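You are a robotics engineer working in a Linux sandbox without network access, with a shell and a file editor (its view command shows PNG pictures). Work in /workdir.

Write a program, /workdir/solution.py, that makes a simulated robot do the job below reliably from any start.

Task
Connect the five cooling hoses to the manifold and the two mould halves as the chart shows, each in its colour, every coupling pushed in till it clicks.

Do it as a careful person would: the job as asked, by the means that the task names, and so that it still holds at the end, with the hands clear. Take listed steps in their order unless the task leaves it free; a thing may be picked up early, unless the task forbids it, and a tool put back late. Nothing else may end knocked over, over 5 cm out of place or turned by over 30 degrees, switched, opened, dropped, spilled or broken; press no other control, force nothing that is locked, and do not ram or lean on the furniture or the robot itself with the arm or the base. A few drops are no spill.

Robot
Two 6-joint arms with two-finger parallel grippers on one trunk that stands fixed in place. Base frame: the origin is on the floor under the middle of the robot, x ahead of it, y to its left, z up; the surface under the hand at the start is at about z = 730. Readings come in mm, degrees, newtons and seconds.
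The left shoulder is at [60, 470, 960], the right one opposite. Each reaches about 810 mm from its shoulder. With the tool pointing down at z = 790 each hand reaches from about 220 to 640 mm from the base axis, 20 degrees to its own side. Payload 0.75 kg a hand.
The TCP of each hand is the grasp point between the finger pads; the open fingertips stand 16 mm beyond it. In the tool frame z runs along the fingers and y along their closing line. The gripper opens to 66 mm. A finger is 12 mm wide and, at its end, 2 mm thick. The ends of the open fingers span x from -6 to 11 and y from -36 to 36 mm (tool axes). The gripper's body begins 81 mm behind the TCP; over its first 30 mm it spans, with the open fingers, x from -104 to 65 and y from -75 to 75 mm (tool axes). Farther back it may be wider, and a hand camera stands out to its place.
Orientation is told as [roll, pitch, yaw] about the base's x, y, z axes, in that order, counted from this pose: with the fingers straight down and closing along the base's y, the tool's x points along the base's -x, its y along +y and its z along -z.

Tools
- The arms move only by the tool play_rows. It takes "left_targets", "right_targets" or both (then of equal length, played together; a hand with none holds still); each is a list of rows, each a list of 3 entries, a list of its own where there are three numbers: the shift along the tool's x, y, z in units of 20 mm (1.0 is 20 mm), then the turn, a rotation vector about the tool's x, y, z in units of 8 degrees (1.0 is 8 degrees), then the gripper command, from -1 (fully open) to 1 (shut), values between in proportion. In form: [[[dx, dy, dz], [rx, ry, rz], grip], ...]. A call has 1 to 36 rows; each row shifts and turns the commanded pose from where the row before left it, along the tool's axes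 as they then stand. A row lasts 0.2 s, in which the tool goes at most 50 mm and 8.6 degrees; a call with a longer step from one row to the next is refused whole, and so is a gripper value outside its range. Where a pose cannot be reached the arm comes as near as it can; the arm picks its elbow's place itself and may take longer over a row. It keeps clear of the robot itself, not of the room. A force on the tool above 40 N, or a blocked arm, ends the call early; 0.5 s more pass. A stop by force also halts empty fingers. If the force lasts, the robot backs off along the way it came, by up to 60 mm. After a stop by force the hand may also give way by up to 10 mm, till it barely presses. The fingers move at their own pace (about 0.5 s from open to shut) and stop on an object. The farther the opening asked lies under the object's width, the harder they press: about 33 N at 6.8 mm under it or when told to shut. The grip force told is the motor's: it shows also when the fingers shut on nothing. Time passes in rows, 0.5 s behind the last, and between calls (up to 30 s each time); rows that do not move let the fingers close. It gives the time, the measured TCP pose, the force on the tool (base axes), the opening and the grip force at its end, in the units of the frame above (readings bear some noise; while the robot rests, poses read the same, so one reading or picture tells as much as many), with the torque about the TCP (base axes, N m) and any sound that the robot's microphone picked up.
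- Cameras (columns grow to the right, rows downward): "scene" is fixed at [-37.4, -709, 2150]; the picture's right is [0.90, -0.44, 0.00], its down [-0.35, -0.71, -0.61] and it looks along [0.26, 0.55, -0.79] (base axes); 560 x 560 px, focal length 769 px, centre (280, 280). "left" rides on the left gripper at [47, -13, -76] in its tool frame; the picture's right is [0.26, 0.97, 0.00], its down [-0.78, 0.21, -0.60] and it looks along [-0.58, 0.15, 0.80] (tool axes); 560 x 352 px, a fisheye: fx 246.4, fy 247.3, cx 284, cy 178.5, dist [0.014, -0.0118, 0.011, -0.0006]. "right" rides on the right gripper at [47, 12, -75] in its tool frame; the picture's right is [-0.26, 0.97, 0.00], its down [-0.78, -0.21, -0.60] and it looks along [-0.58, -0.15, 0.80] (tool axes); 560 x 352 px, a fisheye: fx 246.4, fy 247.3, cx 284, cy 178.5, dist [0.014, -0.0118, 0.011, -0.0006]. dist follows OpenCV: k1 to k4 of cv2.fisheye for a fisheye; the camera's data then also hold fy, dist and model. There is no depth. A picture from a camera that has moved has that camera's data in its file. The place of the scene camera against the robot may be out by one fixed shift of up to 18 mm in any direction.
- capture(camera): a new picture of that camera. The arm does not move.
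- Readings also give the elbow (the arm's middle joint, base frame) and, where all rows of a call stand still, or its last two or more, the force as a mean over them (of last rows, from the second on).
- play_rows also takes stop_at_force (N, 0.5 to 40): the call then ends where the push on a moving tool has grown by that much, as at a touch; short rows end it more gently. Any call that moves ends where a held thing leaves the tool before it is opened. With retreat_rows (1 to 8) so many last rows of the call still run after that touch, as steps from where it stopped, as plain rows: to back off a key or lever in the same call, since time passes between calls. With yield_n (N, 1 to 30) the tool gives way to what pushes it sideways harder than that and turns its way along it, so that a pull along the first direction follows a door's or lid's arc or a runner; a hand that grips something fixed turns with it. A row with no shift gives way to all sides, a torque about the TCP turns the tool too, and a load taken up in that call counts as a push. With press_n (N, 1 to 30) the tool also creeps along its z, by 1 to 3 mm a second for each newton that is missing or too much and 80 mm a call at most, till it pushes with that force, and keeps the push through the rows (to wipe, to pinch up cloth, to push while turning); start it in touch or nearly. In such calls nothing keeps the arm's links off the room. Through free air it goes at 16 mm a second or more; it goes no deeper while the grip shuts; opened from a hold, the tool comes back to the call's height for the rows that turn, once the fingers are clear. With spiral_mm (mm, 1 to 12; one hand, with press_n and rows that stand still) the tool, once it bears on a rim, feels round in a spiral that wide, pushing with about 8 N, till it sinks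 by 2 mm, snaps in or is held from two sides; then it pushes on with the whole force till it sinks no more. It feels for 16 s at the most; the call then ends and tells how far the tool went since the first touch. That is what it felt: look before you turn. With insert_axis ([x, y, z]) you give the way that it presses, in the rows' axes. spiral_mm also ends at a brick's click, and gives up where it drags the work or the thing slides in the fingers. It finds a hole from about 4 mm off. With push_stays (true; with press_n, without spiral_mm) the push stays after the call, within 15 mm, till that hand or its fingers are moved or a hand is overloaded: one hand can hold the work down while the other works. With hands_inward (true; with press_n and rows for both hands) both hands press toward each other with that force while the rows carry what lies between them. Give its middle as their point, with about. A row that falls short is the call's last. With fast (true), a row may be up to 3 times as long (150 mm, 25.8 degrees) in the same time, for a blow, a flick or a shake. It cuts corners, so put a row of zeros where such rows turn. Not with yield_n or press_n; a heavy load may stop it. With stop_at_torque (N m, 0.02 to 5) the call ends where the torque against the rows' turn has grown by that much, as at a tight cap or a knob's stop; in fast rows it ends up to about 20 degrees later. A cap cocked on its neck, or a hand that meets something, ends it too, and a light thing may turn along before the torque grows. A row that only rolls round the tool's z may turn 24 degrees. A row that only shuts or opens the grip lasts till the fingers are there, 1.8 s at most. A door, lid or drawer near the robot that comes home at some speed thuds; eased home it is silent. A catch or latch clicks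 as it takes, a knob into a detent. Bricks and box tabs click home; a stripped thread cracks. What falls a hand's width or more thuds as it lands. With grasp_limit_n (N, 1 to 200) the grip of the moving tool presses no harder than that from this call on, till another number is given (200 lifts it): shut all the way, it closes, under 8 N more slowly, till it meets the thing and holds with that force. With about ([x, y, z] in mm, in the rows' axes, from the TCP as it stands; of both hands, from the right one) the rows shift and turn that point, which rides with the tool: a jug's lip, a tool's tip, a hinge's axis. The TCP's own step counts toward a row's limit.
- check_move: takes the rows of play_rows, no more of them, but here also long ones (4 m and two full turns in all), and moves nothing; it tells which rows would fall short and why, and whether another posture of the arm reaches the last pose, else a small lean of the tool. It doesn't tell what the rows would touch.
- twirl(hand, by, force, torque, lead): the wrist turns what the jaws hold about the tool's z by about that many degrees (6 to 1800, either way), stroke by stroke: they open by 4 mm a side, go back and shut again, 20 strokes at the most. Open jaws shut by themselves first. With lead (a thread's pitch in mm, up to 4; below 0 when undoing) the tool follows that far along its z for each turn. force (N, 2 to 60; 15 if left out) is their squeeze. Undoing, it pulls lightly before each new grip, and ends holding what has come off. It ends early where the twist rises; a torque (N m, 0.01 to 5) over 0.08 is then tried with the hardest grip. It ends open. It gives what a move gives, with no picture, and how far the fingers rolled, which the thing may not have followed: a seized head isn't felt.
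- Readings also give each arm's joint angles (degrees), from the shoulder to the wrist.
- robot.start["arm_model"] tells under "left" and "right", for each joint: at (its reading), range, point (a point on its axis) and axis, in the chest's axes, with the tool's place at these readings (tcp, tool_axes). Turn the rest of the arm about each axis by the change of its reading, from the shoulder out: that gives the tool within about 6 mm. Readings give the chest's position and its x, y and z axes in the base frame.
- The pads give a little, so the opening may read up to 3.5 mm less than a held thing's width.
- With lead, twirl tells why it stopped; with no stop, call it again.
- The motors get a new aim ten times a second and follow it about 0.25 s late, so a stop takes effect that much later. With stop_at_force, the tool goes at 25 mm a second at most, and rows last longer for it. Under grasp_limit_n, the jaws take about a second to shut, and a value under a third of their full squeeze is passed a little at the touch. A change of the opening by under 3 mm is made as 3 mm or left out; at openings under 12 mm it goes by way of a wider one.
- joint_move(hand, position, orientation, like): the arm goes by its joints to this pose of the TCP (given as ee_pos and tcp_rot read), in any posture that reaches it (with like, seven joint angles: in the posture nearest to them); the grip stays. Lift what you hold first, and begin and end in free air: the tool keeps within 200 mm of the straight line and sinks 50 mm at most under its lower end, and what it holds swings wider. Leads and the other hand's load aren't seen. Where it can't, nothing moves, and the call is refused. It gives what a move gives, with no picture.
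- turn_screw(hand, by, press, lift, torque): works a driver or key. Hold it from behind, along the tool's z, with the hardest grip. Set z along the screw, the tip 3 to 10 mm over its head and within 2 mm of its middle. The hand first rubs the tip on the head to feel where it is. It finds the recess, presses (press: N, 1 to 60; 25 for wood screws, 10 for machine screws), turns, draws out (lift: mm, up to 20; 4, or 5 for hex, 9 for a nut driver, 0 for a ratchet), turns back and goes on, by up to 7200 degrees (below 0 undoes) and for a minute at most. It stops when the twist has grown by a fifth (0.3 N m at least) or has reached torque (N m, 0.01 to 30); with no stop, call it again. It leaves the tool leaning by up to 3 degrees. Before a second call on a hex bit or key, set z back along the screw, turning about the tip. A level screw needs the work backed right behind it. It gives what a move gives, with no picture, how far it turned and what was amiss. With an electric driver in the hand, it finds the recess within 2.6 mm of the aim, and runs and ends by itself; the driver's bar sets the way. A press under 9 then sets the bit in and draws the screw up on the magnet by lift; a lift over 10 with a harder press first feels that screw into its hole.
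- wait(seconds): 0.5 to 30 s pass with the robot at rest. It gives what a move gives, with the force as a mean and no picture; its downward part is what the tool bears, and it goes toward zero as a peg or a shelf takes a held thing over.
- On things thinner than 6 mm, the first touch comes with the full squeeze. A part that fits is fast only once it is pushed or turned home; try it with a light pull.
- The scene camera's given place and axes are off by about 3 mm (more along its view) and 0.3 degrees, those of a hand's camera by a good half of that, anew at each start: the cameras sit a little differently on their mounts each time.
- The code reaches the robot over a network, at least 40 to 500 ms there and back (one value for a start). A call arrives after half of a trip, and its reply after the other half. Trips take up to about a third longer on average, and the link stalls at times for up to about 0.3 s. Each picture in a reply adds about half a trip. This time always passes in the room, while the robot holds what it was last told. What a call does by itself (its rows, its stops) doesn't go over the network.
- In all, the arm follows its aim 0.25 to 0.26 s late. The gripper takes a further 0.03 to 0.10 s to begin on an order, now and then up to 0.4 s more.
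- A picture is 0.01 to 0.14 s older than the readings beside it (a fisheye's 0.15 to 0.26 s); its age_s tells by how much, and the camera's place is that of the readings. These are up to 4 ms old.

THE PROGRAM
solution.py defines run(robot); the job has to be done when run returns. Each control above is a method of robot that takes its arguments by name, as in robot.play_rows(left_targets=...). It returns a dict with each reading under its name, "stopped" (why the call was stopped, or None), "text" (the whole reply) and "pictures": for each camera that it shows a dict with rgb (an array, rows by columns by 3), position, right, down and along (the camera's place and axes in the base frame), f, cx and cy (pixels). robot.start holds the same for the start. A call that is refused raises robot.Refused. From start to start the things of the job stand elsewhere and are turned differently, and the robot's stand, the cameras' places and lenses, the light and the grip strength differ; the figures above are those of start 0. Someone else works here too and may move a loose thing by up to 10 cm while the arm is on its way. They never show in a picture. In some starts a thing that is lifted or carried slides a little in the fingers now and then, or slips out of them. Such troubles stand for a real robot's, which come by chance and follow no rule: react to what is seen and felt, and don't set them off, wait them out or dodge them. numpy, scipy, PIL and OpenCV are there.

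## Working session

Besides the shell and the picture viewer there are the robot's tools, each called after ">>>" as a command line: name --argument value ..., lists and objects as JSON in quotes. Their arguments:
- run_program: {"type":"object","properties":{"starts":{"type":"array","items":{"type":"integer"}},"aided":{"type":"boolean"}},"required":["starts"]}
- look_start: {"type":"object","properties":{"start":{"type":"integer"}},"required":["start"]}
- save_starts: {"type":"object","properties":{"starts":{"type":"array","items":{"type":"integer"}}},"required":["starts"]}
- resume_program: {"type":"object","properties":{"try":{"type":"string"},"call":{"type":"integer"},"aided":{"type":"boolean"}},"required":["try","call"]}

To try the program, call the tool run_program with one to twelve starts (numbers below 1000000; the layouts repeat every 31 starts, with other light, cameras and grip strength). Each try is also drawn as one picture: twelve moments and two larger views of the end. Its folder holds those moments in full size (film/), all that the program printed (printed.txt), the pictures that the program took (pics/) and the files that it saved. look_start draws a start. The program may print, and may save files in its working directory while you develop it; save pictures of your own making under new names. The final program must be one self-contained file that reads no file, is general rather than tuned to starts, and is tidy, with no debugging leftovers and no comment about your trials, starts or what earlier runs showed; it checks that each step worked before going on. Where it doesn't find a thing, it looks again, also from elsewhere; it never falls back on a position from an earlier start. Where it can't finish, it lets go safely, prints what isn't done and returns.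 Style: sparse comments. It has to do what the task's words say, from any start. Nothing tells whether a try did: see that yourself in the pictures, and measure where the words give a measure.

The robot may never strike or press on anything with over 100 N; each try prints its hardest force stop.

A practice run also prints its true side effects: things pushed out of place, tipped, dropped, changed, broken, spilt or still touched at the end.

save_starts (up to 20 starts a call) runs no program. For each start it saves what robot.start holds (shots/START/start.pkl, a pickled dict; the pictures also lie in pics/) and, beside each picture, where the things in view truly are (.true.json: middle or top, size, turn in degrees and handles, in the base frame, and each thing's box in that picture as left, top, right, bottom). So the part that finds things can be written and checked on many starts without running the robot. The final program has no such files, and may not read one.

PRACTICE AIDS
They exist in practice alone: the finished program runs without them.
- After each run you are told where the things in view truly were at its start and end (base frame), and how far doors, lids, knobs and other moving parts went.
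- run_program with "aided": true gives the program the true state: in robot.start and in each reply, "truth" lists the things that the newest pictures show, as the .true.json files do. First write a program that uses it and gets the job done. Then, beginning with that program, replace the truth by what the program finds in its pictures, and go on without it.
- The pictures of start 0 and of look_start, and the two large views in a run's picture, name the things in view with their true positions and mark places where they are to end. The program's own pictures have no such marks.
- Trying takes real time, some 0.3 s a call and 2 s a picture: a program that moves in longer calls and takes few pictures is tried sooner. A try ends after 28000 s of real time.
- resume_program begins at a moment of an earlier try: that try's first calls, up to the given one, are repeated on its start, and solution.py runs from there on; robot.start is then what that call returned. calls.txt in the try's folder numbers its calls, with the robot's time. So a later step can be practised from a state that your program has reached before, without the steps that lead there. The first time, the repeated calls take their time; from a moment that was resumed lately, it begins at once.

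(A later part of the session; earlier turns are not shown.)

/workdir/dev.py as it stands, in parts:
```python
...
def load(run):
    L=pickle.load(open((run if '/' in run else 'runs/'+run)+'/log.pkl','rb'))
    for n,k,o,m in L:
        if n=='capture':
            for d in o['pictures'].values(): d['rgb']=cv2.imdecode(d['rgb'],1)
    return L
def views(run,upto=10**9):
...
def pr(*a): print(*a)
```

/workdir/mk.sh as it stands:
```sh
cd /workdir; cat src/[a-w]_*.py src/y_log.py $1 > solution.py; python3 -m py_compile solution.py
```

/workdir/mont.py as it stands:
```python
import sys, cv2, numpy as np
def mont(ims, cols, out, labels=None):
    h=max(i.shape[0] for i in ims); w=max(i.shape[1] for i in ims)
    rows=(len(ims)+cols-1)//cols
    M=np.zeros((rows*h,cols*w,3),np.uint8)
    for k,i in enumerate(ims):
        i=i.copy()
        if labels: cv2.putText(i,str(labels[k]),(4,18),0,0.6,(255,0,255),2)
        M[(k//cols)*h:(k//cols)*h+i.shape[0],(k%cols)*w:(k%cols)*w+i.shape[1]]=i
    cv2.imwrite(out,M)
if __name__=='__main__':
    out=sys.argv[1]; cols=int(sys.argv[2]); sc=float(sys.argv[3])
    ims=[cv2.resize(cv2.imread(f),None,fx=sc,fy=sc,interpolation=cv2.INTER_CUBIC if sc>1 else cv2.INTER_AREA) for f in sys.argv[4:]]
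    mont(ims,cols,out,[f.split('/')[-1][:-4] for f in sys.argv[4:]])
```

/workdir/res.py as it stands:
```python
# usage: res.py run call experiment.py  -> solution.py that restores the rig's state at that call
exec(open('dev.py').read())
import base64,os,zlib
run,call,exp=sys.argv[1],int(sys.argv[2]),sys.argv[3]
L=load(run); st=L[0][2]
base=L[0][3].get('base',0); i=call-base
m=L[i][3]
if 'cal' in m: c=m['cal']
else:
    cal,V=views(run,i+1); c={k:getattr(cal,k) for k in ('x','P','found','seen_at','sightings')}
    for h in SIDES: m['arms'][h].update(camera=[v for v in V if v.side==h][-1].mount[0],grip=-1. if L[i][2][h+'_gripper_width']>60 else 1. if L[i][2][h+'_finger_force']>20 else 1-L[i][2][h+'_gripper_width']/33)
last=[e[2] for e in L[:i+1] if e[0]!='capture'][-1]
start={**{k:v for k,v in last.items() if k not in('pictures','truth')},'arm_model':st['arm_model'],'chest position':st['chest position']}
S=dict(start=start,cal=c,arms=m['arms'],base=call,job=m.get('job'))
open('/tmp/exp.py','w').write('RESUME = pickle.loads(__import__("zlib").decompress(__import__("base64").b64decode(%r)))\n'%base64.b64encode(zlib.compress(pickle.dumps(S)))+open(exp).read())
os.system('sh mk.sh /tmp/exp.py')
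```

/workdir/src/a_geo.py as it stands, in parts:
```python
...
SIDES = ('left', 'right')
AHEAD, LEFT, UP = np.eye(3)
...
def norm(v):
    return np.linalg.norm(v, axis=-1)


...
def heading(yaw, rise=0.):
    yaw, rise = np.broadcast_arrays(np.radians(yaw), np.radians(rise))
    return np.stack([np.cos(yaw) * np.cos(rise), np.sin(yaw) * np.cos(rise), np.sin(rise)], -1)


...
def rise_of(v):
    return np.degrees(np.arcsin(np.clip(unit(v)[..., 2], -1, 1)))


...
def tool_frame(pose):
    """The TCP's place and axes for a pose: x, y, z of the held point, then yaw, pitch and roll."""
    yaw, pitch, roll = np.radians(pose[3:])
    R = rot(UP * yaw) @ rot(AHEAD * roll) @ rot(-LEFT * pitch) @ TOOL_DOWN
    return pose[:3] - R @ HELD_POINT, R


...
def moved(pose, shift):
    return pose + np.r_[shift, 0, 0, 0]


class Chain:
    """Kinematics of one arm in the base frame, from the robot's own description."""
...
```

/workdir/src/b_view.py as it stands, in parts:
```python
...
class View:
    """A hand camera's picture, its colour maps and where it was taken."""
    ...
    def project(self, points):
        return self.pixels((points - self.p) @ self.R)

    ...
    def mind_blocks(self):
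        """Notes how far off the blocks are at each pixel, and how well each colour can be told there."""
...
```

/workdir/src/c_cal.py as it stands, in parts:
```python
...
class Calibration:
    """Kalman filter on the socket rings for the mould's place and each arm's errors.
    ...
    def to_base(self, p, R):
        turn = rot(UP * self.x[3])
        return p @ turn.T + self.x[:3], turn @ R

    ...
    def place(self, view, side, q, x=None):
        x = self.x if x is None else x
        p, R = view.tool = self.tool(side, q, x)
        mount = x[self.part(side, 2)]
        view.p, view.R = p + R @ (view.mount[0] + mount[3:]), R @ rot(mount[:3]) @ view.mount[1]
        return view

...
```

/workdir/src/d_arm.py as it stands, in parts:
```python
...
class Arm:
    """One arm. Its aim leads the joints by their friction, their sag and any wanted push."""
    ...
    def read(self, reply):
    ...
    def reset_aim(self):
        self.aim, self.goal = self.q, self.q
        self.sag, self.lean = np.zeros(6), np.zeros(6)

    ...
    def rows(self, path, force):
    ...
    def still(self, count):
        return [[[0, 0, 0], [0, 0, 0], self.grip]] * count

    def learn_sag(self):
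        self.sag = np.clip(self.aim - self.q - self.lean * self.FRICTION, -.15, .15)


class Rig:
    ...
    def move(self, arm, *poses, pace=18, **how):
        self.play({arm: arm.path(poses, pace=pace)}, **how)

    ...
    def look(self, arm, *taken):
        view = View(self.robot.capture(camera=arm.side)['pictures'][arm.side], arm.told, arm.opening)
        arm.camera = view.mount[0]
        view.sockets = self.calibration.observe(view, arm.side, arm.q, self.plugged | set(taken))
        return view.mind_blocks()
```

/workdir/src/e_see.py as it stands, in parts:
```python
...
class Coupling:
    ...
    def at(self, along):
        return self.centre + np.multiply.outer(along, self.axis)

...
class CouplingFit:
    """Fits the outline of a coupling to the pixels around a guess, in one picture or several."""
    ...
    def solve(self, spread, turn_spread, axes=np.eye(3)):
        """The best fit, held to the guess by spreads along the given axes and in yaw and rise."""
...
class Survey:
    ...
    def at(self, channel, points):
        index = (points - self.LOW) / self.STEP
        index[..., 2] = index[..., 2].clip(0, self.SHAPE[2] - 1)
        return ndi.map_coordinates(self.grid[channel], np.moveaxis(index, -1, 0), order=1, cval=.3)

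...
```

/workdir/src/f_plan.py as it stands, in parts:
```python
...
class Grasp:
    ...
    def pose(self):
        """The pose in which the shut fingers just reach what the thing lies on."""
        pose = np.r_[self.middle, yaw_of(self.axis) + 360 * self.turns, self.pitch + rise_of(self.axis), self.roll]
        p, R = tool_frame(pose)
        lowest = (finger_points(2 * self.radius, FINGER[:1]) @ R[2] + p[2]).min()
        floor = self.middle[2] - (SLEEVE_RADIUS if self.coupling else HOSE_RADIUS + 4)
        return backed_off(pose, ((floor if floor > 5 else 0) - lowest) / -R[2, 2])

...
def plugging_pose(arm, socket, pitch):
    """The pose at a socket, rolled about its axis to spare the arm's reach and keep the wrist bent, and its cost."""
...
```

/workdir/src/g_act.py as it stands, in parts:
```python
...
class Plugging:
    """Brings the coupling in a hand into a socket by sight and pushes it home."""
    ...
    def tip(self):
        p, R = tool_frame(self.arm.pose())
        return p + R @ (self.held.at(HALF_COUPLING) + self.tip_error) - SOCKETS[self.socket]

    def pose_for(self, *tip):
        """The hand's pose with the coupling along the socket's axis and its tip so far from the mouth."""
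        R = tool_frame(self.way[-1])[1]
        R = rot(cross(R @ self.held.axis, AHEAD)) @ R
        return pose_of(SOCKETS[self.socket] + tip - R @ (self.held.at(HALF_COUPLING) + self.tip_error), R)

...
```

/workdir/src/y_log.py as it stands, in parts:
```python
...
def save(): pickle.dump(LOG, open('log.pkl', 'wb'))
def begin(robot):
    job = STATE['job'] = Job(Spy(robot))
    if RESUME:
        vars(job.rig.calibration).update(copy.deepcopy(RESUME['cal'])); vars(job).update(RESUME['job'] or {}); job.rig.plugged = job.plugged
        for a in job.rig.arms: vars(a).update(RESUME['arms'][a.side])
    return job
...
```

```bash
cd /workdir && cat > src/z_e3.py <<'E'
def mkplug(rig, arm, socket, colour, centre, pitch=20):
    P = Plugging.__new__(Plugging); P.rig, P.arm, P.socket = rig, arm, socket
    P.way = [plugging_pose(arm, socket, pitch)[0]]
    P.held = P.taken = Coupling(colour, np.array(centre, float), np.array([-np.cos(np.radians(pitch)), 0, np.sin(np.radians(pitch))]))
    P.tip_error = np.zeros(3)
    return P
def tru(P):
    o = P.rig.robot.capture(camera=P.arm.side)
    cs = [t for t in o['truth'] if t['name'] == P.held.colour + ' hose coupling']
    c = max(cs, key=lambda t: t['centre'][0] + 3 * t['centre'][2])
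    h = min((np.array(p) for t in o['truth'] if t['name'] == P.held.colour + ' hose' for p in t['corners']), key=lambda p: norm(p - c['centre']))
    return 'TRUE %s tilt %s rear %s' % (np.array(c['centre']), c['tilt'], h - c['centre'])
def run(robot):
    job = begin(robot); rig = job.rig; arm = rig.arms[0]
    try:
        P = mkplug(rig, arm, 'B', 'red', (-3.6, .4, 15.6))
        pr('cal', rig.calibration.x[:4], tru(P))
        for across, press in (((0, 0), 10), ((0, 4), 10), ((0, -4), 10), ((4, 0), 10), ((-3, 3), 14), ((0, 0), 20), ((0, 0), 25)):
            for d in (-10, -6, -5): rig.move(arm, P.pose_for(d, *across))
            pr('before', across, P.tip(), arm.force, tru(P))
            t0 = STATE['reply']['clock']
            r = rig.robot.play_rows(left_targets=arm.still(5), press_n=press, spiral_mm=6, insert_axis=(AHEAD @ tool_frame(arm.pose())[1]).tolist())
            arm.read(r)
            pr('after', press, P.tip(), arm.force, 'dt %.1f' % (r['clock'] - t0), tru(P)); pr(r['text'][:700])
            if r.get('heard'): break
            r = rig.robot.wait(seconds=1); arm.read(r); pr('wait', P.tip(), arm.force)
            arm.reset_aim()
            rig.move(arm, P.pose_for(-14, 0, 0), pace=4); pr('back', P.tip())
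            rig.move(arm, P.pose_for(-16, 0, -6), pace=4); P.look()
    except Exception: pr(traceback.format_exc())
    finally: save()
E
python3 res.py 015_start7 40 src/z_e3.py
```

```text
(no output)
```

>>> resume_program --try "015_start7" --call 40 --aided true

```text
start 7: the program ran to its end; ended at 178 s after 51 calls; force stops 0; side effects: ch red3 a is still touched; picture: runs/016_start7/film.png
truly, at the start (base frame, mm): blue hose middle [284.0, 123.0, 734.0]; blue hose coupling middle [283.0, 357.0, 738.0], turned -179.0 degrees; blue hose coupling middle [289.0, -111.0, 738.0], turned 1.0 degrees; blue hose middle [324.0, 157.0, 734.0]; blue hose coupling middle [322.0, 391.0, 738.0], turned -179.0 degrees; blue hose coupling middle [329.0, -77.0, 738.0], turned 1.0 degrees; red hose middle [474.0, 124.0, 735.0]; red hose coupling middle [476.0, 358.0, 738.0], turned 180.0 degrees; red hose coupling middle [475.0, -110.0, 738.0], turned 0.0 degrees; red hose middle [383.0, 136.0, 735.0]; red hose coupling middle [393.0, 370.0, 738.0], turned 178.0 degrees; red hose coupling middle [377.0, -97.0, 738.0], turned -2.0 degrees; yellow hose middle [423.0, 150.0, 735.0]; yellow hose coupling middle [426.0, 299.0, 738.0], turned -2.0 degrees; yellow hose coupling middle [419.0, 1.0, 738.0], turned 179.0 degrees; green riser block middle [320.0, -345.0, 755.0], turned -90.0 degrees
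truly, at the end (base frame, mm): blue hose middle [284.0, 123.0, 734.0]; blue hose coupling middle [283.0, 357.0, 738.0], turned -179.0 degrees; blue hose coupling middle [289.0, -111.0, 738.0], turned 1.0 degrees; blue hose middle [309.0, 156.0, 735.0]; blue hose coupling middle [320.0, 389.0, 738.0], turned 171.0 degrees; blue hose coupling middle [328.0, -77.0, 738.0], turned 8.0 degrees; red hose middle [474.0, 124.0, 735.0]; red hose coupling middle [476.0, 358.0, 738.0], turned 180.0 degrees; red hose coupling middle [475.0, -110.0, 738.0], turned 0.0 degrees; red hose middle [346.0, 177.0, 735.0]; red hose coupling middle [462.0, 328.0, 778.0], turned 16.0 degrees; red hose coupling middle [342.0, -42.0, 738.0], turned -165.0 degrees; yellow hose middle [427.0, 146.0, 735.0]; yellow hose coupling middle [442.0, 294.0, 738.0], turned -8.0 degrees; yellow hose coupling middle [419.0, -3.0, 738.0], turned 179.0 degrees; green riser block middle [320.0, -345.0, 755.0], turned -90.0 degrees
```

```bash
cd /workdir; cat runs/016_start7/out.txt | cut -c1-600
```

```text
41 cal [516.  370.4 730.8  -0. ] TRUE [467. 327. 770.] tilt 91 rear [-24.   0.  -1.]
45 before (0, 0) [-5.   0.  -0.3] [-5.   1.8  2.3] TRUE [479. 328. 777.] tilt 92 rear [-24.   0.  -1.]
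46    ** stopped in row 5 (left hand): it sank and bears again, or is held from two sides; the commanded pose is now the measured one None
47 after 10 [12.7  0.7 -4.6] [-1.7  0.5  2.1] dt 14.2 TRUE [495. 328. 774.] tilt 93 rear [-24.   0.  -1.]
47 clock: 79.6
left_ee_pos: [488.9, 328.5, 782.4]
left_tcp_rot: [4.5, -16.1, -5.5]
left_contact_force: [-1.7, 0.5, 2.1]
left_mean force: [-14.48, 2.67, 2.78]
left_ft_torque: [-0.04, -0.05, -0.02]
left_gripper_width: 14.3
left_finger_force: 32.5
left_joint angles: [22.1, 29.1, 0.0, 108.0, -18.0, 29.9, 31.9]
left_elbow: [242.9, 395.0, 1193.1]
right_ee_pos: [285.7, -430.4, 962.5]
right_tcp_rot: [-0.7, -0.1, -4.1]
right_contact_force: [0.5, 0.9, -0.1]
right_mean force: [1.42, 0.78, -0.16]
right_ft_torque: [0.0, 0.06, 0.0]
right_gripper_width: 66.0
right_finger_force: 0.1
right_joint angles: [10.6, -21.4, 0.0, 130.6, -0.7, 70.9, 14.8]
right_elbow: [7.1, -480.0, 1261.1]
left joints allow a turn about
48 wait [12.7  0.7 -4.5] [-0.9  0.9  0.6]
49 back [-13.8   1.3  -2.5]
51 held [-2.8  0.3 15.5] from [-3.6  0.4 15.6] ang [-0.1 19.8] m 1.06 ['B', '2', '3'] now [-15.2  -0.5  -3.8] TRUE [-9.3  0.6  1. ] tilt 92
55 before (0, 4) [-4.9  0.9  4.4] [-4.4  1.6  1.6] TRUE [478. 328. 782.] tilt 92 rear [-24.   0.  -1.]
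56    ** stopped in row 5 (left hand): it sank and bears again, or is held from two sides; the commanded pose is now the measured one None
57 after 10 [ 9.1  0.4 -3.4] [-2.6  0.9  2.1] dt 4.0 TRUE [492. 328. 775.] tilt 90 rear [-24.   0.   0.]
57 clock: 92.1
left_ee_pos: [485.7, 328.7, 783.6]
left_tcp_rot: [4.4, -16.2, -5.7]
left_contact_force: [-2.6, 0.9, 2.1]
left_mean force: [-11.21, 2.63, 1.51]
left_ft_torque: [-0.04, -0.17, -0.05]
left_gripper_width: 14.3
left_finger_force: 32.7
left_joint angles: [22.3, 28.4, 0.0, 108.8, -18.0, 29.7, 31.9]
left_elbow: [240.9, 395.9, 1195.1]
right_ee_pos: [285.9, -430.4, 962.6]
right_tcp_rot: [-0.7, -0.2, -4.0]
right_contact_force: [0.9, 0.3, -0.4]
right_mean force: [0.33, 0.35, -0.1]
right_ft_torque: [0.02, 0.04, -0.03]
right_gripper_width: 66.0
right_finger_force: 0.1
right_joint angles: [10.6, -21.4, 0.0, 130.6, -0.7, 70.8, 14.8]
right_elbow: [7.1, -480.0, 1261.1]
left joints allow a turn abo
58 wait [ 9.   0.4 -3.4] [-2.1  2.6  1.5]
59 back [-13.1   0.9  -1.7]
61 held [-2.5  0.5 15.5] from [-3.6  0.4 15.6] ang [-0.  19.8] m 1.06 ['B', '2', '3'] now [-16.    0.1  -3.5] TRUE [-9.4  1.1  0.7] tilt 92
65 before (0, -4) [-4.4  0.2 -3.9] [-2.8  2.5  2.3] TRUE [478. 328. 774.] tilt 92 rear [-24.   0.  -1.]
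67 after 10 [  2.4  -5.8 -13.9] [-12.9  -5.3  -3.9] dt 17.9 TRUE [483. 324. 766.] tilt 93 rear [-24.   1.  -1.]
67 clock: 118.4
left_ee_pos: [479.2, 324.3, 774.2]
left_tcp_rot: [4.4, -14.3, -8.8]
left_contact_force: [-12.9, -5.3, -3.9]
left_mean force: [-15.02, 0.94, 0.22]
left_ft_torque: [-0.07, -0.05, -0.1]
left_gripper_width: 14.3
left_finger_force: 33.6
left_joint angles: [22.6, 29.5, 0.0, 108.9, -15.6, 29.7, 27.1]
left_elbow: [243.9, 393.0, 1192.0]
right_ee_pos: [286.0, -430.4, 962.8]
right_tcp_rot: [-0.7, -0.3, -4.0]
right_contact_force: [-1.3, 0.2, -0.6]
right_mean force: [0.23, 0.07, 0.01]
right_ft_torque: [-0.03, 0.02, -0.02]
right_gripper_width: 66.0
right_finger_force: 0.1
right_joint angles: [10.5, -21.5, 0.0, 130.6, -0.7, 70.8, 14.8]
right_elbow: [7.1, -480.0, 1261.1]
left joints allow a tur
68 wait [  2.4  -5.2 -13.7] [-14.1  -4.6  -4.4]
69 back [ 2.8 14.1 12.5]
71 held [-0.1  0.5 15.5] from [-3.6  0.4 15.6] ang [ 0.1 19.8] m 0.46 ['2'] now [-11.2   8.3  -2.1] TRUE [-9.2  0.5  1.7] tilt 98
75 before (4, 0) [-3.6  3.5  1. ] [ 1.1 -0.5  0.5] TRUE [479. 331. 780.] tilt 97 rear [-24.   0.  -3.]
76    ** stopped in row 5 (left hand): it sank and bears again, or is held from two sides; the commanded pose is now the measured one None
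77 after 10 [ 7.3  0.7 -9.6] [-3.5  1.3  3.2] dt 18.9 TRUE [487. 329. 771.] tilt 101 rear [-23.   1.  -4.]
77 clock: 146.8
left_ee_pos: [486.4, 329.8, 778.8]
left_tcp_rot: [4.2, -15.0, -7.5]
left_contact_force: [-3.5, 1.3, 3.2]
left_mean force: [-15.19, 1.35, 0.14]
left_ft_torque: [-0.02, -0.19, -0.04]
left_gripper_width: 14.2
left_finger_force: 33.3
left_joint angles: [21.6, 29.4, 0.0, 108.1, -15.6, 30.0, 27.3]
left_elbow: [245.0, 397.0, 1192.0]
right_ee_pos: [286.0, -430.4, 962.8]
right_tcp_rot: [-0.7, -0.3, -4.0]
right_contact_force: [-0.1, -1.2, -0.9]
right_mean force: [0.12, 0.08, -0.02]
right_ft_torque: [-0.02, 0.01, 0.02]
right_gripper_width: 66.0
right_finger_force: 0.1
right_joint angles: [10.5, -21.5, 0.0, 130.6, -0.7, 70.8, 14.7]
right_elbow: [6.1, -480.0, 1261.0]
left joints allow a turn
78 wait [ 7.   0.7 -9.7] [-2.7  1.1  1.8]
79 back [-13.    0.6  -2. ]
81 held [ 4.3  0.4 15.5] from [-3.6  0.4 15.6] ang [ 0.3 19.9] m 0.24 ['B', '2', '3'] now [-18.8   0.2  -4.9] TRUE [-8.4  0.2  4. ] tilt 104
85 before (-3, 3) [-4.6 -3.3  3.4] [-4.9  2.8  1.4] TRUE [479. 324. 784.] tilt 104 rear [-24.   1.  -6.]
86    ** stopped in row 5 (left hand): it sank and bears again, or is held from two sides; the commanded pose is now the measured one None
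87 after 14 [ 13.4 -13.2   7. ] [-1.5  0.3  0.5] dt 17.8 TRUE [491. 314. 791.] tilt 148 rear [-12.   0. -20.]
87 clock: 173.0
left_ee_pos: [496.9, 315.5, 797.0]
left_tcp_rot: [4.6, -14.6, -6.1]
left_contact_force: [-1.5, 0.3, 0.5]
left_mean force: [-15.81, 2.35, -0.61]
left_ft_torque: [-0.07, 0.09, -0.01]
left_gripper_width: 14.3
left_finger_force: 33.7
left_joint angles: [23.2, 29.2, 0.0, 103.4, -15.0, 35.8, 29.0]
left_elbow: [242.0, 392.0, 1193.1]
right_ee_pos: [286.0, -430.5, 962.9]
right_tcp_rot: [-0.7, -0.3, -4.0]
right_contact_force: [-0.2, 0.0, -0.5]
right_mean force: [0.04, 0.06, 0.03]
right_ft_torque: [-0.02, 0.02, -0.02]
right_gripper_width: 66.0
right_finger_force: 0.1
right_joint angles: [10.5, -21.5, 0.0, 130.6, -0.7, 70.8, 14.7]
right_elbow: [6.1, -480.0, 1261.0]
left joints allow a turn 
88 wait [ 13.4 -13.1   7. ] [-1.1  0.9  0.6]
89 back [-13.    0.6  -0.6]
91 held [10.2  1.3 15.5] from [-3.6  0.4 15.6] ang [-0.2 19.8] m 0.15 ['3', '2'] now [-20.5   1.   -6. ] TRUE [-8.7 -0.   7.2] tilt 146
91 Traceback (most recent call last):
  File "solution.py", line 1519, in run
    rig.move(arm, P.pose_for(-16, 0, -6), pace=4); P.look()
                                                   ~~~~~~^^
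  File "solution.py", line 1204, in look
    raise Setback('the coupling is not seen in the fingers')
<run_path>.Setback: the coupling is not seen in the fingers
```

```bash
cd /workdir && python3 - <<'E'
s=open('src/z_e3.py').read()
head=s[:s.index('def run(')]
open('src/z_h.py','w').write(head)
open('src/z_e4.py','w').write(head+'''
def builtin(P, name, n=5, **k):
    arm = P.arm; t0 = STATE['reply']['clock']
    r = P.rig.robot.play_rows(**{arm.side + '_targets': arm.still(n)}, insert_axis=(AHEAD @ tool_frame(arm.pose())[1]).tolist(), **k)
    arm.read(r)
    pr(name, k, P.tip(), arm.force, r.get(arm.side + '_mean force'), 'dt %.1f' % (r['clock'] - t0), tru(P)); pr('     ', r['text'].split('chest axes')[-1][60:].replace('\\n', ' | ')[:400])
    if r['stopped']: arm.reset_aim()
    return r.get('heard')
def run(robot):
    job = begin(robot); rig = job.rig; arm = rig.arms[0]
    try:
        P = mkplug(rig, arm, 'B', 'red', (-3.6, .4, 15.6))
        for v in (3, 2, 4, 1, 0):
            for t in ((-9, 0, 6), (-5, 0, 4)): rig.move(arm, P.pose_for(*t))
            pr('before', v, P.tip(), arm.force, tru(P))
            rig.move(arm, P.pose_for(3, 0, -3), pace=2, free=False)
            pr('touch', P.tip(), arm.force, tru(P))
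            if v == 0:
                for f in (10, 13, 16, 19, 22, 25):
                    if builtin(P, 'ramp', press_n=f, spiral_mm=2): break
                break
            if v == 1: builtin(P, 'V1', press_n=10, spiral_mm=2)
            if v == 2: builtin(P, 'V2', 15, press_n=10, yield_n=1)
            if v == 3: builtin(P, 'V3', 15, press_n=10)
            if v == 4:
                for k in range(3):
                    p = np.r_[arm.pose()[:3], P.pose_for(0, 0, 0)[3:]]
                    rig.move(arm, *[moved(p, (1 + n / 4, y, z)) for n, (y, z) in enumerate(((0, 2), (0, -2), (0, 0), (2, 0), (-2, 0), (0, 0)))], free=False, force=10 * AHEAD)
                    pr('V4', P.tip(), arm.force, tru(P))
            if rig.clicked: break
            p = arm.pose(); arm.learn_sag() if 0 else 0
            rig.move(arm, moved(p, -24 * AHEAD), pace=4); pr('back', P.tip())
            rig.move(arm, P.pose_for(-16, 0, -6), pace=4); P.look()
    except Exception: pr(traceback.format_exc())
    finally: save()
''')
E
python3 res.py 015_start7 40 src/z_e4.py
```

```text
(no output)
```

>>> resume_program --try "015_start7" --call 40 --aided true

```text
start 7: the program ran to its end; ended at 126 s after 44 calls; force stops 0; side effects: ch red3 a is still touched; picture: runs/017_start7/film.png
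truly, at the start (base frame, mm): blue hose middle [284.0, 123.0, 734.0]; blue hose coupling middle [283.0, 357.0, 738.0], turned -179.0 degrees; blue hose coupling middle [289.0, -111.0, 738.0], turned 1.0 degrees; blue hose middle [324.0, 157.0, 734.0]; blue hose coupling middle [322.0, 391.0, 738.0], turned -179.0 degrees; blue hose coupling middle [329.0, -77.0, 738.0], turned 1.0 degrees; red hose middle [474.0, 124.0, 735.0]; red hose coupling middle [476.0, 358.0, 738.0], turned 180.0 degrees; red hose coupling middle [475.0, -110.0, 738.0], turned 0.0 degrees; red hose middle [383.0, 136.0, 735.0]; red hose coupling middle [393.0, 370.0, 738.0], turned 178.0 degrees; red hose coupling middle [377.0, -97.0, 738.0], turned -2.0 degrees; yellow hose middle [423.0, 150.0, 735.0]; yellow hose coupling middle [426.0, 299.0, 738.0], turned -2.0 degrees; yellow hose coupling middle [419.0, 1.0, 738.0], turned 179.0 degrees; green riser block middle [320.0, -345.0, 755.0], turned -90.0 degrees
truly, at the end (base frame, mm): blue hose middle [284.0, 123.0, 734.0]; blue hose coupling middle [283.0, 357.0, 738.0], turned -179.0 degrees; blue hose coupling middle [289.0, -111.0, 738.0], turned 1.0 degrees; blue hose middle [316.0, 156.0, 735.0]; blue hose coupling middle [321.0, 390.0, 738.0], turned 177.0 degrees; blue hose coupling middle [328.0, -77.0, 738.0], turned 4.0 degrees; red hose middle [474.0, 124.0, 735.0]; red hose coupling middle [476.0, 358.0, 738.0], turned 180.0 degrees; red hose coupling middle [475.0, -110.0, 738.0], turned 0.0 degrees; red hose middle [351.0, 179.0, 737.0]; red hose coupling middle [468.0, 323.0, 783.0], turned 17.0 degrees; red hose coupling middle [353.0, -41.0, 738.0], turned -167.0 degrees; yellow hose middle [424.0, 150.0,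 735.0]; yellow hose coupling middle [428.0, 299.0, 738.0], turned -178.0 degrees; yellow hose coupling middle [421.0, 1.0, 738.0], turned -1.0 degrees; green riser block middle [320.0, -345.0, 755.0], turned -90.0 degrees
```

```bash
cd /workdir; cat runs/017_start7/out.txt | cut -c1-500
```

```text
43 before 3 [-4.  -0.8  7.2] [-5.   2.3  2.1] TRUE [480. 327. 784.] tilt 92 rear [-24.   0.  -1.]
45 touch [ 2.3  0.5 -3.9] [-8.3  2.5  4. ] TRUE [486. 328. 774.] tilt 93 rear [-24.   0.  -1.]
47 V3 {'press_n': 10} [  4.7   0.4 -10.1] [-16.8   3.9   4.5] [-15.06, 3.34, 5.31] dt 3.7 TRUE [487. 328. 770.] tilt 103 rear [-23.   0.  -5.]
47       
48 back [ -5.6   2.  -12.2]
50 held [-1.1  0.1 15.5] from [-3.6  0.4 15.6] ang [ 0.8 19.9] m 0.24 ['B', '2', '3'] now [-18.3   0.3  -6.6] TRUE [-7.3  0.3  3.7] tilt 105
53 before 2 [-4.2 -1.   6. ] [-5.   1.8  0.9] TRUE [481. 327. 786.] tilt 105 rear [-24.   0.  -6.]
55 touch [-1.  -1.2 -6.3] [-10.5   1.9   3.4] TRUE [483. 327. 774.] tilt 104 rear [-23.   1.  -6.]
57 V2 {'press_n': 10, 'yield_n': 1} [  2.4  -0.  -11.3] [-17.    3.6   4.1] [-15.56, 3.51, 3.01] dt 3.7 TRUE [487. 328. 770.] tilt 103 rear [-24.   1.  -5.]
57       
58 back [ -9.    1.  -12.6]
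60 held [-1.   0.3 15.5] from [-3.6  0.4 15.6] ang [ 0.9 19.9] m 0.24 ['B', '2', '3'] now [-16.6   0.1  -5.5] TRUE [-7.   0.3  3.6] tilt 105
63 before 4 [-4.  -1.1  6.1] [-5.5  2.4  2.4] TRUE [481. 326. 786.] tilt 105 rear [-24.   1.  -6.]
65 touch [-1.  -1.6 -3.8] [-11.8   2.5   3.8] TRUE [483. 326. 778.] tilt 108 rear [-22.   1.  -8.]
67 V4 [-0.7 -1.9 -4. ] [-12.4  -0.2  -3.5] TRUE [483. 326. 778.] tilt 109 rear [-22.   1.  -8.]
69 V4 [-0.8 -2.2 -4. ] [-12.3  -0.4  -3.5] TRUE [483. 326. 778.] tilt 109 rear [-22.   1.  -8.]
71 V4 [-0.7 -2.7 -3.7] [-12.8   1.3  -3.4] TRUE [483. 325. 778.] tilt 109 rear [-22.   1.  -8.]
72 back [-22.3   0.4  -3.9]
74 held [-0.8  0.5 15.5] from [-3.6  0.4 15.6] ang [ 0.9 19.9] m 0.22 ['3', '2'] now [-17.6  -1.2  -4.4] TRUE [-7.   0.4  4.6] tilt 109
77 before 1 [-5.  -1.2  6.5] [-5.7  0.8  1.4] TRUE [480. 326. 787.] tilt 110 rear [-23.   1.  -8.]
79 touch [-0.9 -2.1 -4.8] [-12.    2.6   3.8] TRUE [483. 325. 777.] tilt 110 rear [-22.   1.  -8.]
81 V1 {'press_n': 10, 'spiral_mm': 2} [ 3.2 -3.1 -6.7] [-17.8   1.2   1.2] [-15.56, 1.57, -0.18] dt 17.0 TRUE [486. 325. 779.] tilt 124 rear [-21.   1. -13.]
81       
82 back [-1.7 -0.3  1.4]
84 held [ 2.2  0.4 15.6] from [-3.6  0.4 15.6] ang [ 1.  19.9] m 0.16 ['3', '2'] now [-16.9  -4.8  -1.5] TRUE [-6.7  1.   7.8] tilt 128
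84 Traceback (most recent call last):
  File "solution.py", line 1535, in run
    rig.move(arm, P.pose_for(-16, 0, -6), pace=4); P.look()
                                                   ~~~~~~^^
  File "solution.py", line 1204, in look
    raise Setback('the coupling is not seen in the fingers')
<run_path>.Setback: the coupling is not seen in the fingers
```

```bash
cd /workdir && cat > t5.py <<'E'
exec(open('dev.py').read())
import re
def held_views(run):
    cal,V=views(run); out=[]
    H={}
    for l in open('runs/%s/out.txt'%run):
        w=l.split()
        if len(w)>2 and w[1]=='held':
            n=[float(x) for x in re.findall(r'-?\d+\.?\d*',l)]; H[int(w[0])]=n
        if len(w)>2 and w[1]=='PLUG': H[-int(w[0])]=w[2]
    for v in V:
        if v.call in H:
            ks=[k for k in H if k<0 and -k<v.call]; v.colour=H[min(ks)] if ks else 'red'
            n=H[v.call]; v.taken=np.array(n[4:7]); v.pitch=round(n[8]); out.append(v.mind_blocks())
    return cal,out
if __name__=='__main__':
  D=[]
  for run in sys.argv[1:]:
    cal,V=held_views(run)
    for v in V:
        p,R=v.tool
        cs=[t for t in v.truth if t['name']==v.colour+' hose coupling']
        if not cs: continue
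        g=p+R@v.taken; gb=cal.to_base(g,R)[0]
        t=min(cs,key=lambda t:norm(t['centre']-gb))
        if norm(t['centre']-gb)>25: continue
        v.t=t; v.run=run; D.append(v)
    print(run,len(D))
  for v in D:
      for k in ('truth','meta'): v.__dict__.pop(k,None)
  pickle.dump([{k:x for k,x in vars(v).items() if k not in ('grid',)} for v in D[::1]],open('/tmp/held.pkl','wb'))
E
free -g | head -2; time python3 t5.py 015_start0 015_start7 015_start15 015_start22 016_start7 017_start7; ls -la /tmp/held.pkl
```

```text
               total        used        free      shared  buff/cache   available
Mem:               3           0           3           0           0           3
Still running in the background as job /tmp/bash_jobs.1000/c3d155be6549 (pid 4266).
```

```bash
cd /workdir && kill -- -$(cat /tmp/bash_jobs.1000/c3d155be6549/pid); cat /tmp/bash_jobs.1000/c3d155be6549/stdout; cat > t5.py <<'E'
exec(open('dev.py').read())
import re
def rawlog(run): return pickle.load(open('runs/'+run+'/log.pkl','rb'))
def view_at(L,i):
    """View of log entry i, placed with the calibration that the run had after it."""
    st=L[0][2]; cal=Calibration({h:Chain(st['arm_model'][h],np.array(st['chest position'])) for h in SIDES})
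    vars(cal).update(L[min(i+1,len(L)-1)][3]['cal'])
    j=i
    while L[j][0]=='capture': j-=1
    side=L[i][1]['camera']; a=Arm(side,cal,L[j][2]); d=dict(L[i][2]['pictures'][side]); d['rgb']=cv2.imdecode(d['rgb'],1)
    v=View(d,a.told,a.opening); v.rgb=d['rgb']; v.side=side; v.truth=L[i][2].get('truth'); v.cal=cal; v.arm=a
    return cal.place(v,side,a.q).mind_blocks()
if __name__=='__main__':
  D=[]
  for run in sys.argv[1:]:
    L=rawlog(run); base=L[0][3]['base']; colour='red'; socket='B'
    for l in open('runs/%s/out.txt'%run):
        w=l.split()
        if len(w)>2 and w[1]=='PLUG': colour,socket=w[2],w[3]
        if len(w)>2 and w[1]=='held':
            n=[float(x) for x in re.findall(r'-?\d+\.?\d*',l)]; i=int(w[0])-base
            j=i
            while L[j][0]=='capture': j-=1
            D.append(dict(run=run,call=int(w[0]),colour=colour,socket=socket,taken=np.array(n[4:7]),pitch=round(n[8]),L=[(L[0][0],L[0][1],{k:v for k,v in L[0][2].items() if k!='pictures'},L[0][3]),L[j],L[i],(0,0,0,L[min(i+1,len(L)-1)][3])]))
    print(run,len(D))
  pickle.dump(D,open('/tmp/held.pkl','wb'))
E
time python3 t5.py 015_start0 015_start7 015_start15 015_start22 016_start7 017_start7; ls -la /tmp/held.pkl
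```

```text
               total        used        free      shared  buff/cache   available
Mem:               3           0           3           0           0           3
015_start0 73
015_start7 146
015_start15 185
015_start22 265
016_start7 270
017_start7 274
-rw-r--r-- 1 agent agent 95709046 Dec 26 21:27 /tmp/held.pkl
real	0m2.055s
user	0m1.436s
sys	0m0.608s
```

```bash
cd /workdir && cat > t6.py <<'E'
exec(open('t5.py').read().split("if __name__")[0])
D=pickle.load(open('/tmp/held.pkl','rb')); rows=[]; ims=[]
for n,d in enumerate(D):
    v=view_at(d['L'],2); p,R=v.tool
    g=p+R@d['taken']; gb=v.cal.to_base(g,R)[0]
    cs=[t for t in v.truth if t['name']==d['colour']+' hose coupling']
    if not cs: continue
    t=min(cs,key=lambda t:norm(t['centre']-gb))
    if norm(t['centre']-gb)>25: continue
    h=min((np.array(q) for u in v.truth if u['name']==d['colour']+' hose' for q in u['corners']),key=lambda q:norm(q-t['centre']))
    rise=abs(t['tilt']-90)*np.sign(t['centre'][2]-h[2]+.01) if t['centre'][2]!=h[2] else 0
    guess=Coupling(d['colour'],g,R@heading(180,d['pitch']))
    f=CouplingFit([v],guess,blur=.6,between_fingers=True).solve([3,1.5,.5],[2,10],R)
    rows.append((d['run'],d['call'],d['colour'],d['socket'],v.side,t['tilt'],rise,rise_of(f.axis),rise_of(guess.axis),f.match,*((f.centre-p)@R-d['taken'])))
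    print('%s %d %s %s %s tilt %d true %d fit %.1f rigid %.1f m %.2f  %.1f %.1f %.1f'%rows[-1])
    if n%12==0:
        im=cv2.resize(v.rgb[...,::-1],None,fx=2,fy=2,interpolation=cv2.INTER_CUBIC)
        for s in (24,12,-12,-24): cv2.circle(im,tuple(np.int32(v.project(f.at(s))*2+.5)),2,(0,255,0),-1)
        c=np.int32(v.project(f.centre)*2); ims.append(im[max(c[1]-190,0):,max(c[0]-130,0):][:330,:260].copy())
mont(ims,6,'v/a.png')
E
time python3 t6.py > /tmp/t6.txt; awk 'NR%3==0' /tmp/t6.txt | cut -c5-
```

```text
start0 151 red B left tilt 90 true 0 fit 2.1 rigid -0.4 m 1.04  -1.3 0.3 -0.0
start0 166 red B left tilt 90 true 0 fit 2.9 rigid -0.5 m 1.05  -1.3 0.6 -0.1
start0 318 yellow E right tilt 89 true 0 fit -1.7 rigid -0.6 m 1.06  0.8 0.7 0.2
start0 332 yellow E right tilt 91 true 0 fit 13.2 rigid 0.1 m 0.80  -0.5 1.4 -0.0
start0 404 yellow D right tilt 89 true -1 fit 0.1 rigid -0.1 m 0.92  -0.5 0.5 -0.1
start0 464 yellow D right tilt 91 true 0 fit 2.0 rigid -0.1 m 0.75  0.7 0.6 -0.1
start0 470 yellow D right tilt 91 true 1 fit 2.0 rigid 0.2 m 0.98  0.3 0.6 -0.1
start0 528 yellow D left tilt 88 true 0 fit 0.7 rigid -1.8 m 1.01  -1.7 0.3 -0.2
start0 599 yellow D left tilt 89 true 0 fit 2.1 rigid -0.3 m 0.95  -0.4 0.3 0.0
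start0 605 yellow D left tilt 88 true 0 fit 0.5 rigid -1.5 m 1.04  -0.6 0.2 0.0
start0 653 yellow D right tilt 91 true 0 fit 9.0 rigid 0.3 m 0.73  -0.2 0.9 -0.1
start0 720 blue A left tilt 90 true 0 fit 2.7 rigid -0.5 m 1.04  -0.4 1.0 -0.0
start0 735 blue A left tilt 90 true 0 fit 2.5 rigid -0.2 m 1.06  0.1 0.9 0.0
start0 759 blue A left tilt 90 true 0 fit 2.5 rigid 0.2 m 1.06  0.2 0.8 0.0
start0 815 blue 1 left tilt 90 true 0 fit 9.6 rigid -0.3 m 0.98  -1.1 0.7 -0.0
start0 878 blue 2 left tilt 90 true 0 fit 4.3 rigid -0.1 m 0.75  -2.3 0.7 -0.0
start0 937 blue C right tilt 91 true 0 fit 2.1 rigid 0.6 m 1.06  -1.2 0.8 0.1
start0 951 blue C right tilt 88 true -2 fit -3.0 rigid 0.5 m 0.92  -0.2 0.6 0.0
start0 966 blue C right tilt 88 true -2 fit -3.2 rigid 0.2 m 0.97  -0.1 0.4 0.0
start0 1052 blue 1 left tilt 90 true 0 fit 10.1 rigid -0.1 m 0.90  -3.7 0.2 0.1
start0 1067 blue 1 left tilt 89 true 0 fit 9.3 rigid -0.1 m 0.91  -3.6 -0.1 0.2
start0 1214 red 4 left tilt 91 true 1 fit 11.1 rigid -0.0 m 0.95  -1.7 1.2 -0.1
start0 1229 red 4 left tilt 92 true 2 fit 10.3 rigid 0.3 m 0.94  -1.7 1.1 -0.1
start0 1252 red 4 left tilt 91 true 0 fit 10.8 rigid -0.2 m 0.95  -1.9 1.5 -0.1
start7 40 red B left tilt 91 true 0 fit 3.6 rigid -0.2 m 1.05  -0.5 0.6 -0.1
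start7 104 red 3 left tilt 89 true 0 fit -0.3 rigid -0.5 m 1.00  0.0 0.2 0.0
start7 160 blue A left tilt 90 true 0 fit 2.6 rigid -0.2 m 1.06  -0.4 0.6 -0.0
start7 285 blue 2 left tilt 90 true 0 fit 4.5 rigid -0.4 m 1.00  -1.3 0.5 -0.0
start7 332 yellow E left tilt 90 true 0 fit 5.5 rigid -1.3 m 0.86  -0.4 0.0 -0.3
start7 338 yellow E left tilt 91 true 1 fit 10.6 rigid -0.8 m 0.78  -1.0 -0.2 -0.4
start7 353 yellow E left tilt 88 true -2 fit 2.2 rigid -1.1 m 1.03  -0.2 0.0 -0.2
start7 396 yellow E right tilt 89 true -1 fit -0.4 rigid -0.2 m 1.01  0.7 -0.7 0.1
start7 402 yellow E right tilt 90 true 0 fit 0.3 rigid 0.2 m 1.06  0.0 -0.6 0.2
start7 417 yellow E right tilt 90 true 0 fit 0.2 rigid 0.2 m 1.03  0.6 -0.6 0.1
start7 472 yellow D right tilt 91 true 0 fit 3.4 rigid -0.0 m 0.97  -3.3 -0.5 -0.0
start7 531 yellow D right tilt 90 true 0 fit 8.4 rigid -0.1 m 0.89  -3.4 -0.6 -0.3
start7 704 red 4 left tilt 92 true 0 fit -17.3 rigid -0.2 m 0.61  5.1 -0.8 0.1
start7 710 red 4 left tilt 91 true 1 fit -11.7 rigid -0.1 m 0.73  3.5 -0.5 0.0
start7 756 red F right tilt 92 true 0 fit 3.7 rigid 0.3 m 1.05  -2.0 -1.8 -0.4
start7 779 red F right tilt 92 true 2 fit 3.7 rigid 0.1 m 1.05  -2.0 -1.9 -0.4
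start7 793 red F right tilt 93 true 3 fit 5.7 rigid 0.6 m 1.04  -2.2 -2.1 -0.3
start7 816 red F right tilt 93 true 3 fit 5.5 rigid 0.5 m 1.04  -2.3 -2.0 -0.4
start7 830 red F right tilt 93 true 3 fit 5.5 rigid 0.2 m 1.04  -2.2 -1.9 -0.4
start7 1101 red 4 left tilt 88 true -2 fit 5.1 rigid -0.0 m 0.87  -3.0 1.1 -0.1
start7 1160 red 4 left tilt 89 true 0 fit 6.2 rigid 0.2 m 0.82  -3.6 1.1 -0.1
start7 1184 red 4 left tilt 83 true -7 fit -7.2 rigid -0.3 m 0.66  -0.3 1.0 0.1
start7 1231 red 4 left tilt 88 true -2 fit 1.5 rigid 0.2 m 0.70  -1.0 1.2 -0.0
start7 1288 red 4 left tilt 87 true -3 fit 6.3 rigid -0.2 m 1.00  -2.5 1.0 -0.1
start15 40 blue 2 left tilt 90 true 0 fit 6.6 rigid -0.1 m 0.93  -2.7 -0.1 -0.0
start15 86 blue A left tilt 90 true 0 fit 3.3 rigid -0.3 m 1.01  -2.9 0.0 -0.0
start15 159 blue 1 left tilt 90 true 0 fit 5.3 rigid -0.5 m 0.64  -4.5 0.2 -0.0
start15 233 blue 1 left tilt 91 true 0 fit 11.7 rigid -0.0 m 0.91  -2.6 0.2 0.0
start15 311 yellow E left tilt 89 true -1 fit 1.9 rigid 0.1 m 1.04  -1.5 0.1 -0.1
start15 448 red B left tilt 119 true 29 fit 27.2 rigid -0.1 m 0.33  -5.8 1.2 -0.8
start15 587 red B left tilt 91 true 1 fit 3.0 rigid -0.0 m 0.98  -2.9 0.5 -0.1
start15 671 blue 1 left tilt 89 true 0 fit 6.2 rigid -0.4 m 0.85  -3.4 1.2 -0.1
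start15 677 blue 1 left tilt 89 true 0 fit 5.0 rigid -0.4 m 0.69  -2.7 0.8 -0.0
start15 721 blue 1 left tilt 85 true -5 fit 6.4 rigid 0.3 m 0.85  -4.1 1.6 -0.2
start15 736 blue 1 left tilt 84 true -6 fit 1.8 rigid -0.0 m 0.73  -2.8 1.5 -0.1
start15 1041 red F right tilt 89 true 0 fit -0.8 rigid -0.4 m 1.06  -1.2 -1.1 0.1
start15 1085 red 4 left tilt 91 true 0 fit -1.9 rigid 0.3 m 0.74  -0.1 0.3 -0.0
start22 67 red B left tilt 90 true 0 fit 1.0 rigid 0.1 m 1.04  -1.6 -2.4 0.2
start22 124 red 3 left tilt 89 true 0 fit 9.1 rigid 0.1 m 1.03  0.4 -2.2 0.1
start22 178 red F right tilt 94 true 4 fit 6.1 rigid -0.0 m 0.99  -3.2 -0.3 -0.0
start22 193 red F right tilt 95 true 5 fit 6.7 rigid 0.2 m 1.00  -2.9 -0.3 -0.0
start22 217 red F right tilt 95 true 5 fit 6.9 rigid -0.1 m 0.98  -3.0 -0.6 -0.1
start22 232 red F right tilt 96 true 6 fit 8.3 rigid -0.1 m 0.96  -2.9 -0.0 -0.0
start22 255 red F right tilt 100 true 10 fit 12.0 rigid -0.0 m 0.91  -2.9 -0.4 -0.0
start22 296 red F right tilt 90 true 0 fit -0.3 rigid 0.1 m 1.06  0.1 -0.1 0.1
start22 342 red 4 left tilt 90 true 0 fit 7.5 rigid 0.0 m 0.98  -2.2 -1.7 -0.1
start22 365 red 4 left tilt 91 true 0 fit 5.7 rigid 0.2 m 0.91  -1.6 -2.4 -0.0
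start22 380 red 4 left tilt 90 true 0 fit 6.5 rigid 0.0 m 1.02  -1.5 -2.5 0.0
start22 395 red 4 left tilt 90 true 0 fit -3.4 rigid -0.2 m 0.68  1.3 -2.7 0.1
start22 418 red 4 left tilt 89 true 0 fit 6.1 rigid 0.1 m 0.99  -1.2 -2.6 -0.0
start22 433 red 4 left tilt 88 true -2 fit 4.6 rigid -0.4 m 1.02  -1.9 -2.9 0.0
start22 565 blue A left tilt 95 true 5 fit 8.8 rigid 0.1 m 0.94  -2.9 -1.4 0.0
start22 579 blue A left tilt 94 true 4 fit 8.3 rigid -0.3 m 0.94  -2.9 -1.3 -0.0
start22 601 blue A left tilt 94 true 4 fit 8.1 rigid -0.1 m 0.96  -2.6 -1.3 0.0
start22 645 blue 1 left tilt 91 true 1 fit 10.3 rigid -0.0 m 0.93  -2.1 -1.4 0.0
start22 797 blue 2 left tilt 102 true 12 fit 13.0 rigid 0.4 m 0.71  -3.6 -0.9 -0.0
start22 812 blue 2 left tilt 100 true 10 fit 10.8 rigid -0.1 m 0.81  -3.6 -1.1 -0.0
start22 827 blue 2 left tilt 100 true 10 fit 11.0 rigid 0.1 m 0.78  -3.9 -0.7 -0.1
start22 842 blue 2 left tilt 100 true 10 fit 12.1 rigid 0.3 m 0.82  -3.9 -1.2 -0.0
start22 856 blue 2 left tilt 100 true 10 fit 11.2 rigid 0.3 m 0.83  -3.5 -1.1 -0.0
start22 870 blue 2 left tilt 98 true 8 fit 9.9 rigid -0.1 m 0.90  -3.8 -1.1 -0.0
start22 884 blue 2 left tilt 98 true 8 fit 10.5 rigid -0.1 m 0.87  -3.4 -1.0 -0.1
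start22 1360 blue C left tilt 82 true -8 fit -8.4 rigid -0.6 m 0.65  0.8 -1.8 -0.1
start22 1366 blue C left tilt 79 true -11 fit -14.1 rigid -2.5 m 0.59  2.3 -1.8 -0.1
start7 61 red B left tilt 92 true 2 fit 5.9 rigid -0.0 m 1.06  -0.0 0.2 -0.1
start7 91 red B left tilt 146 true 56 fit -19.9 rigid 0.2 m 0.07  7.8 0.3 0.3
start7 74 red B left tilt 109 true 19 fit 24.0 rigid -0.1 m 0.91  -1.8 0.5 -0.5
real	0m39.256s
user	0m39.631s
sys	0m0.196s
```

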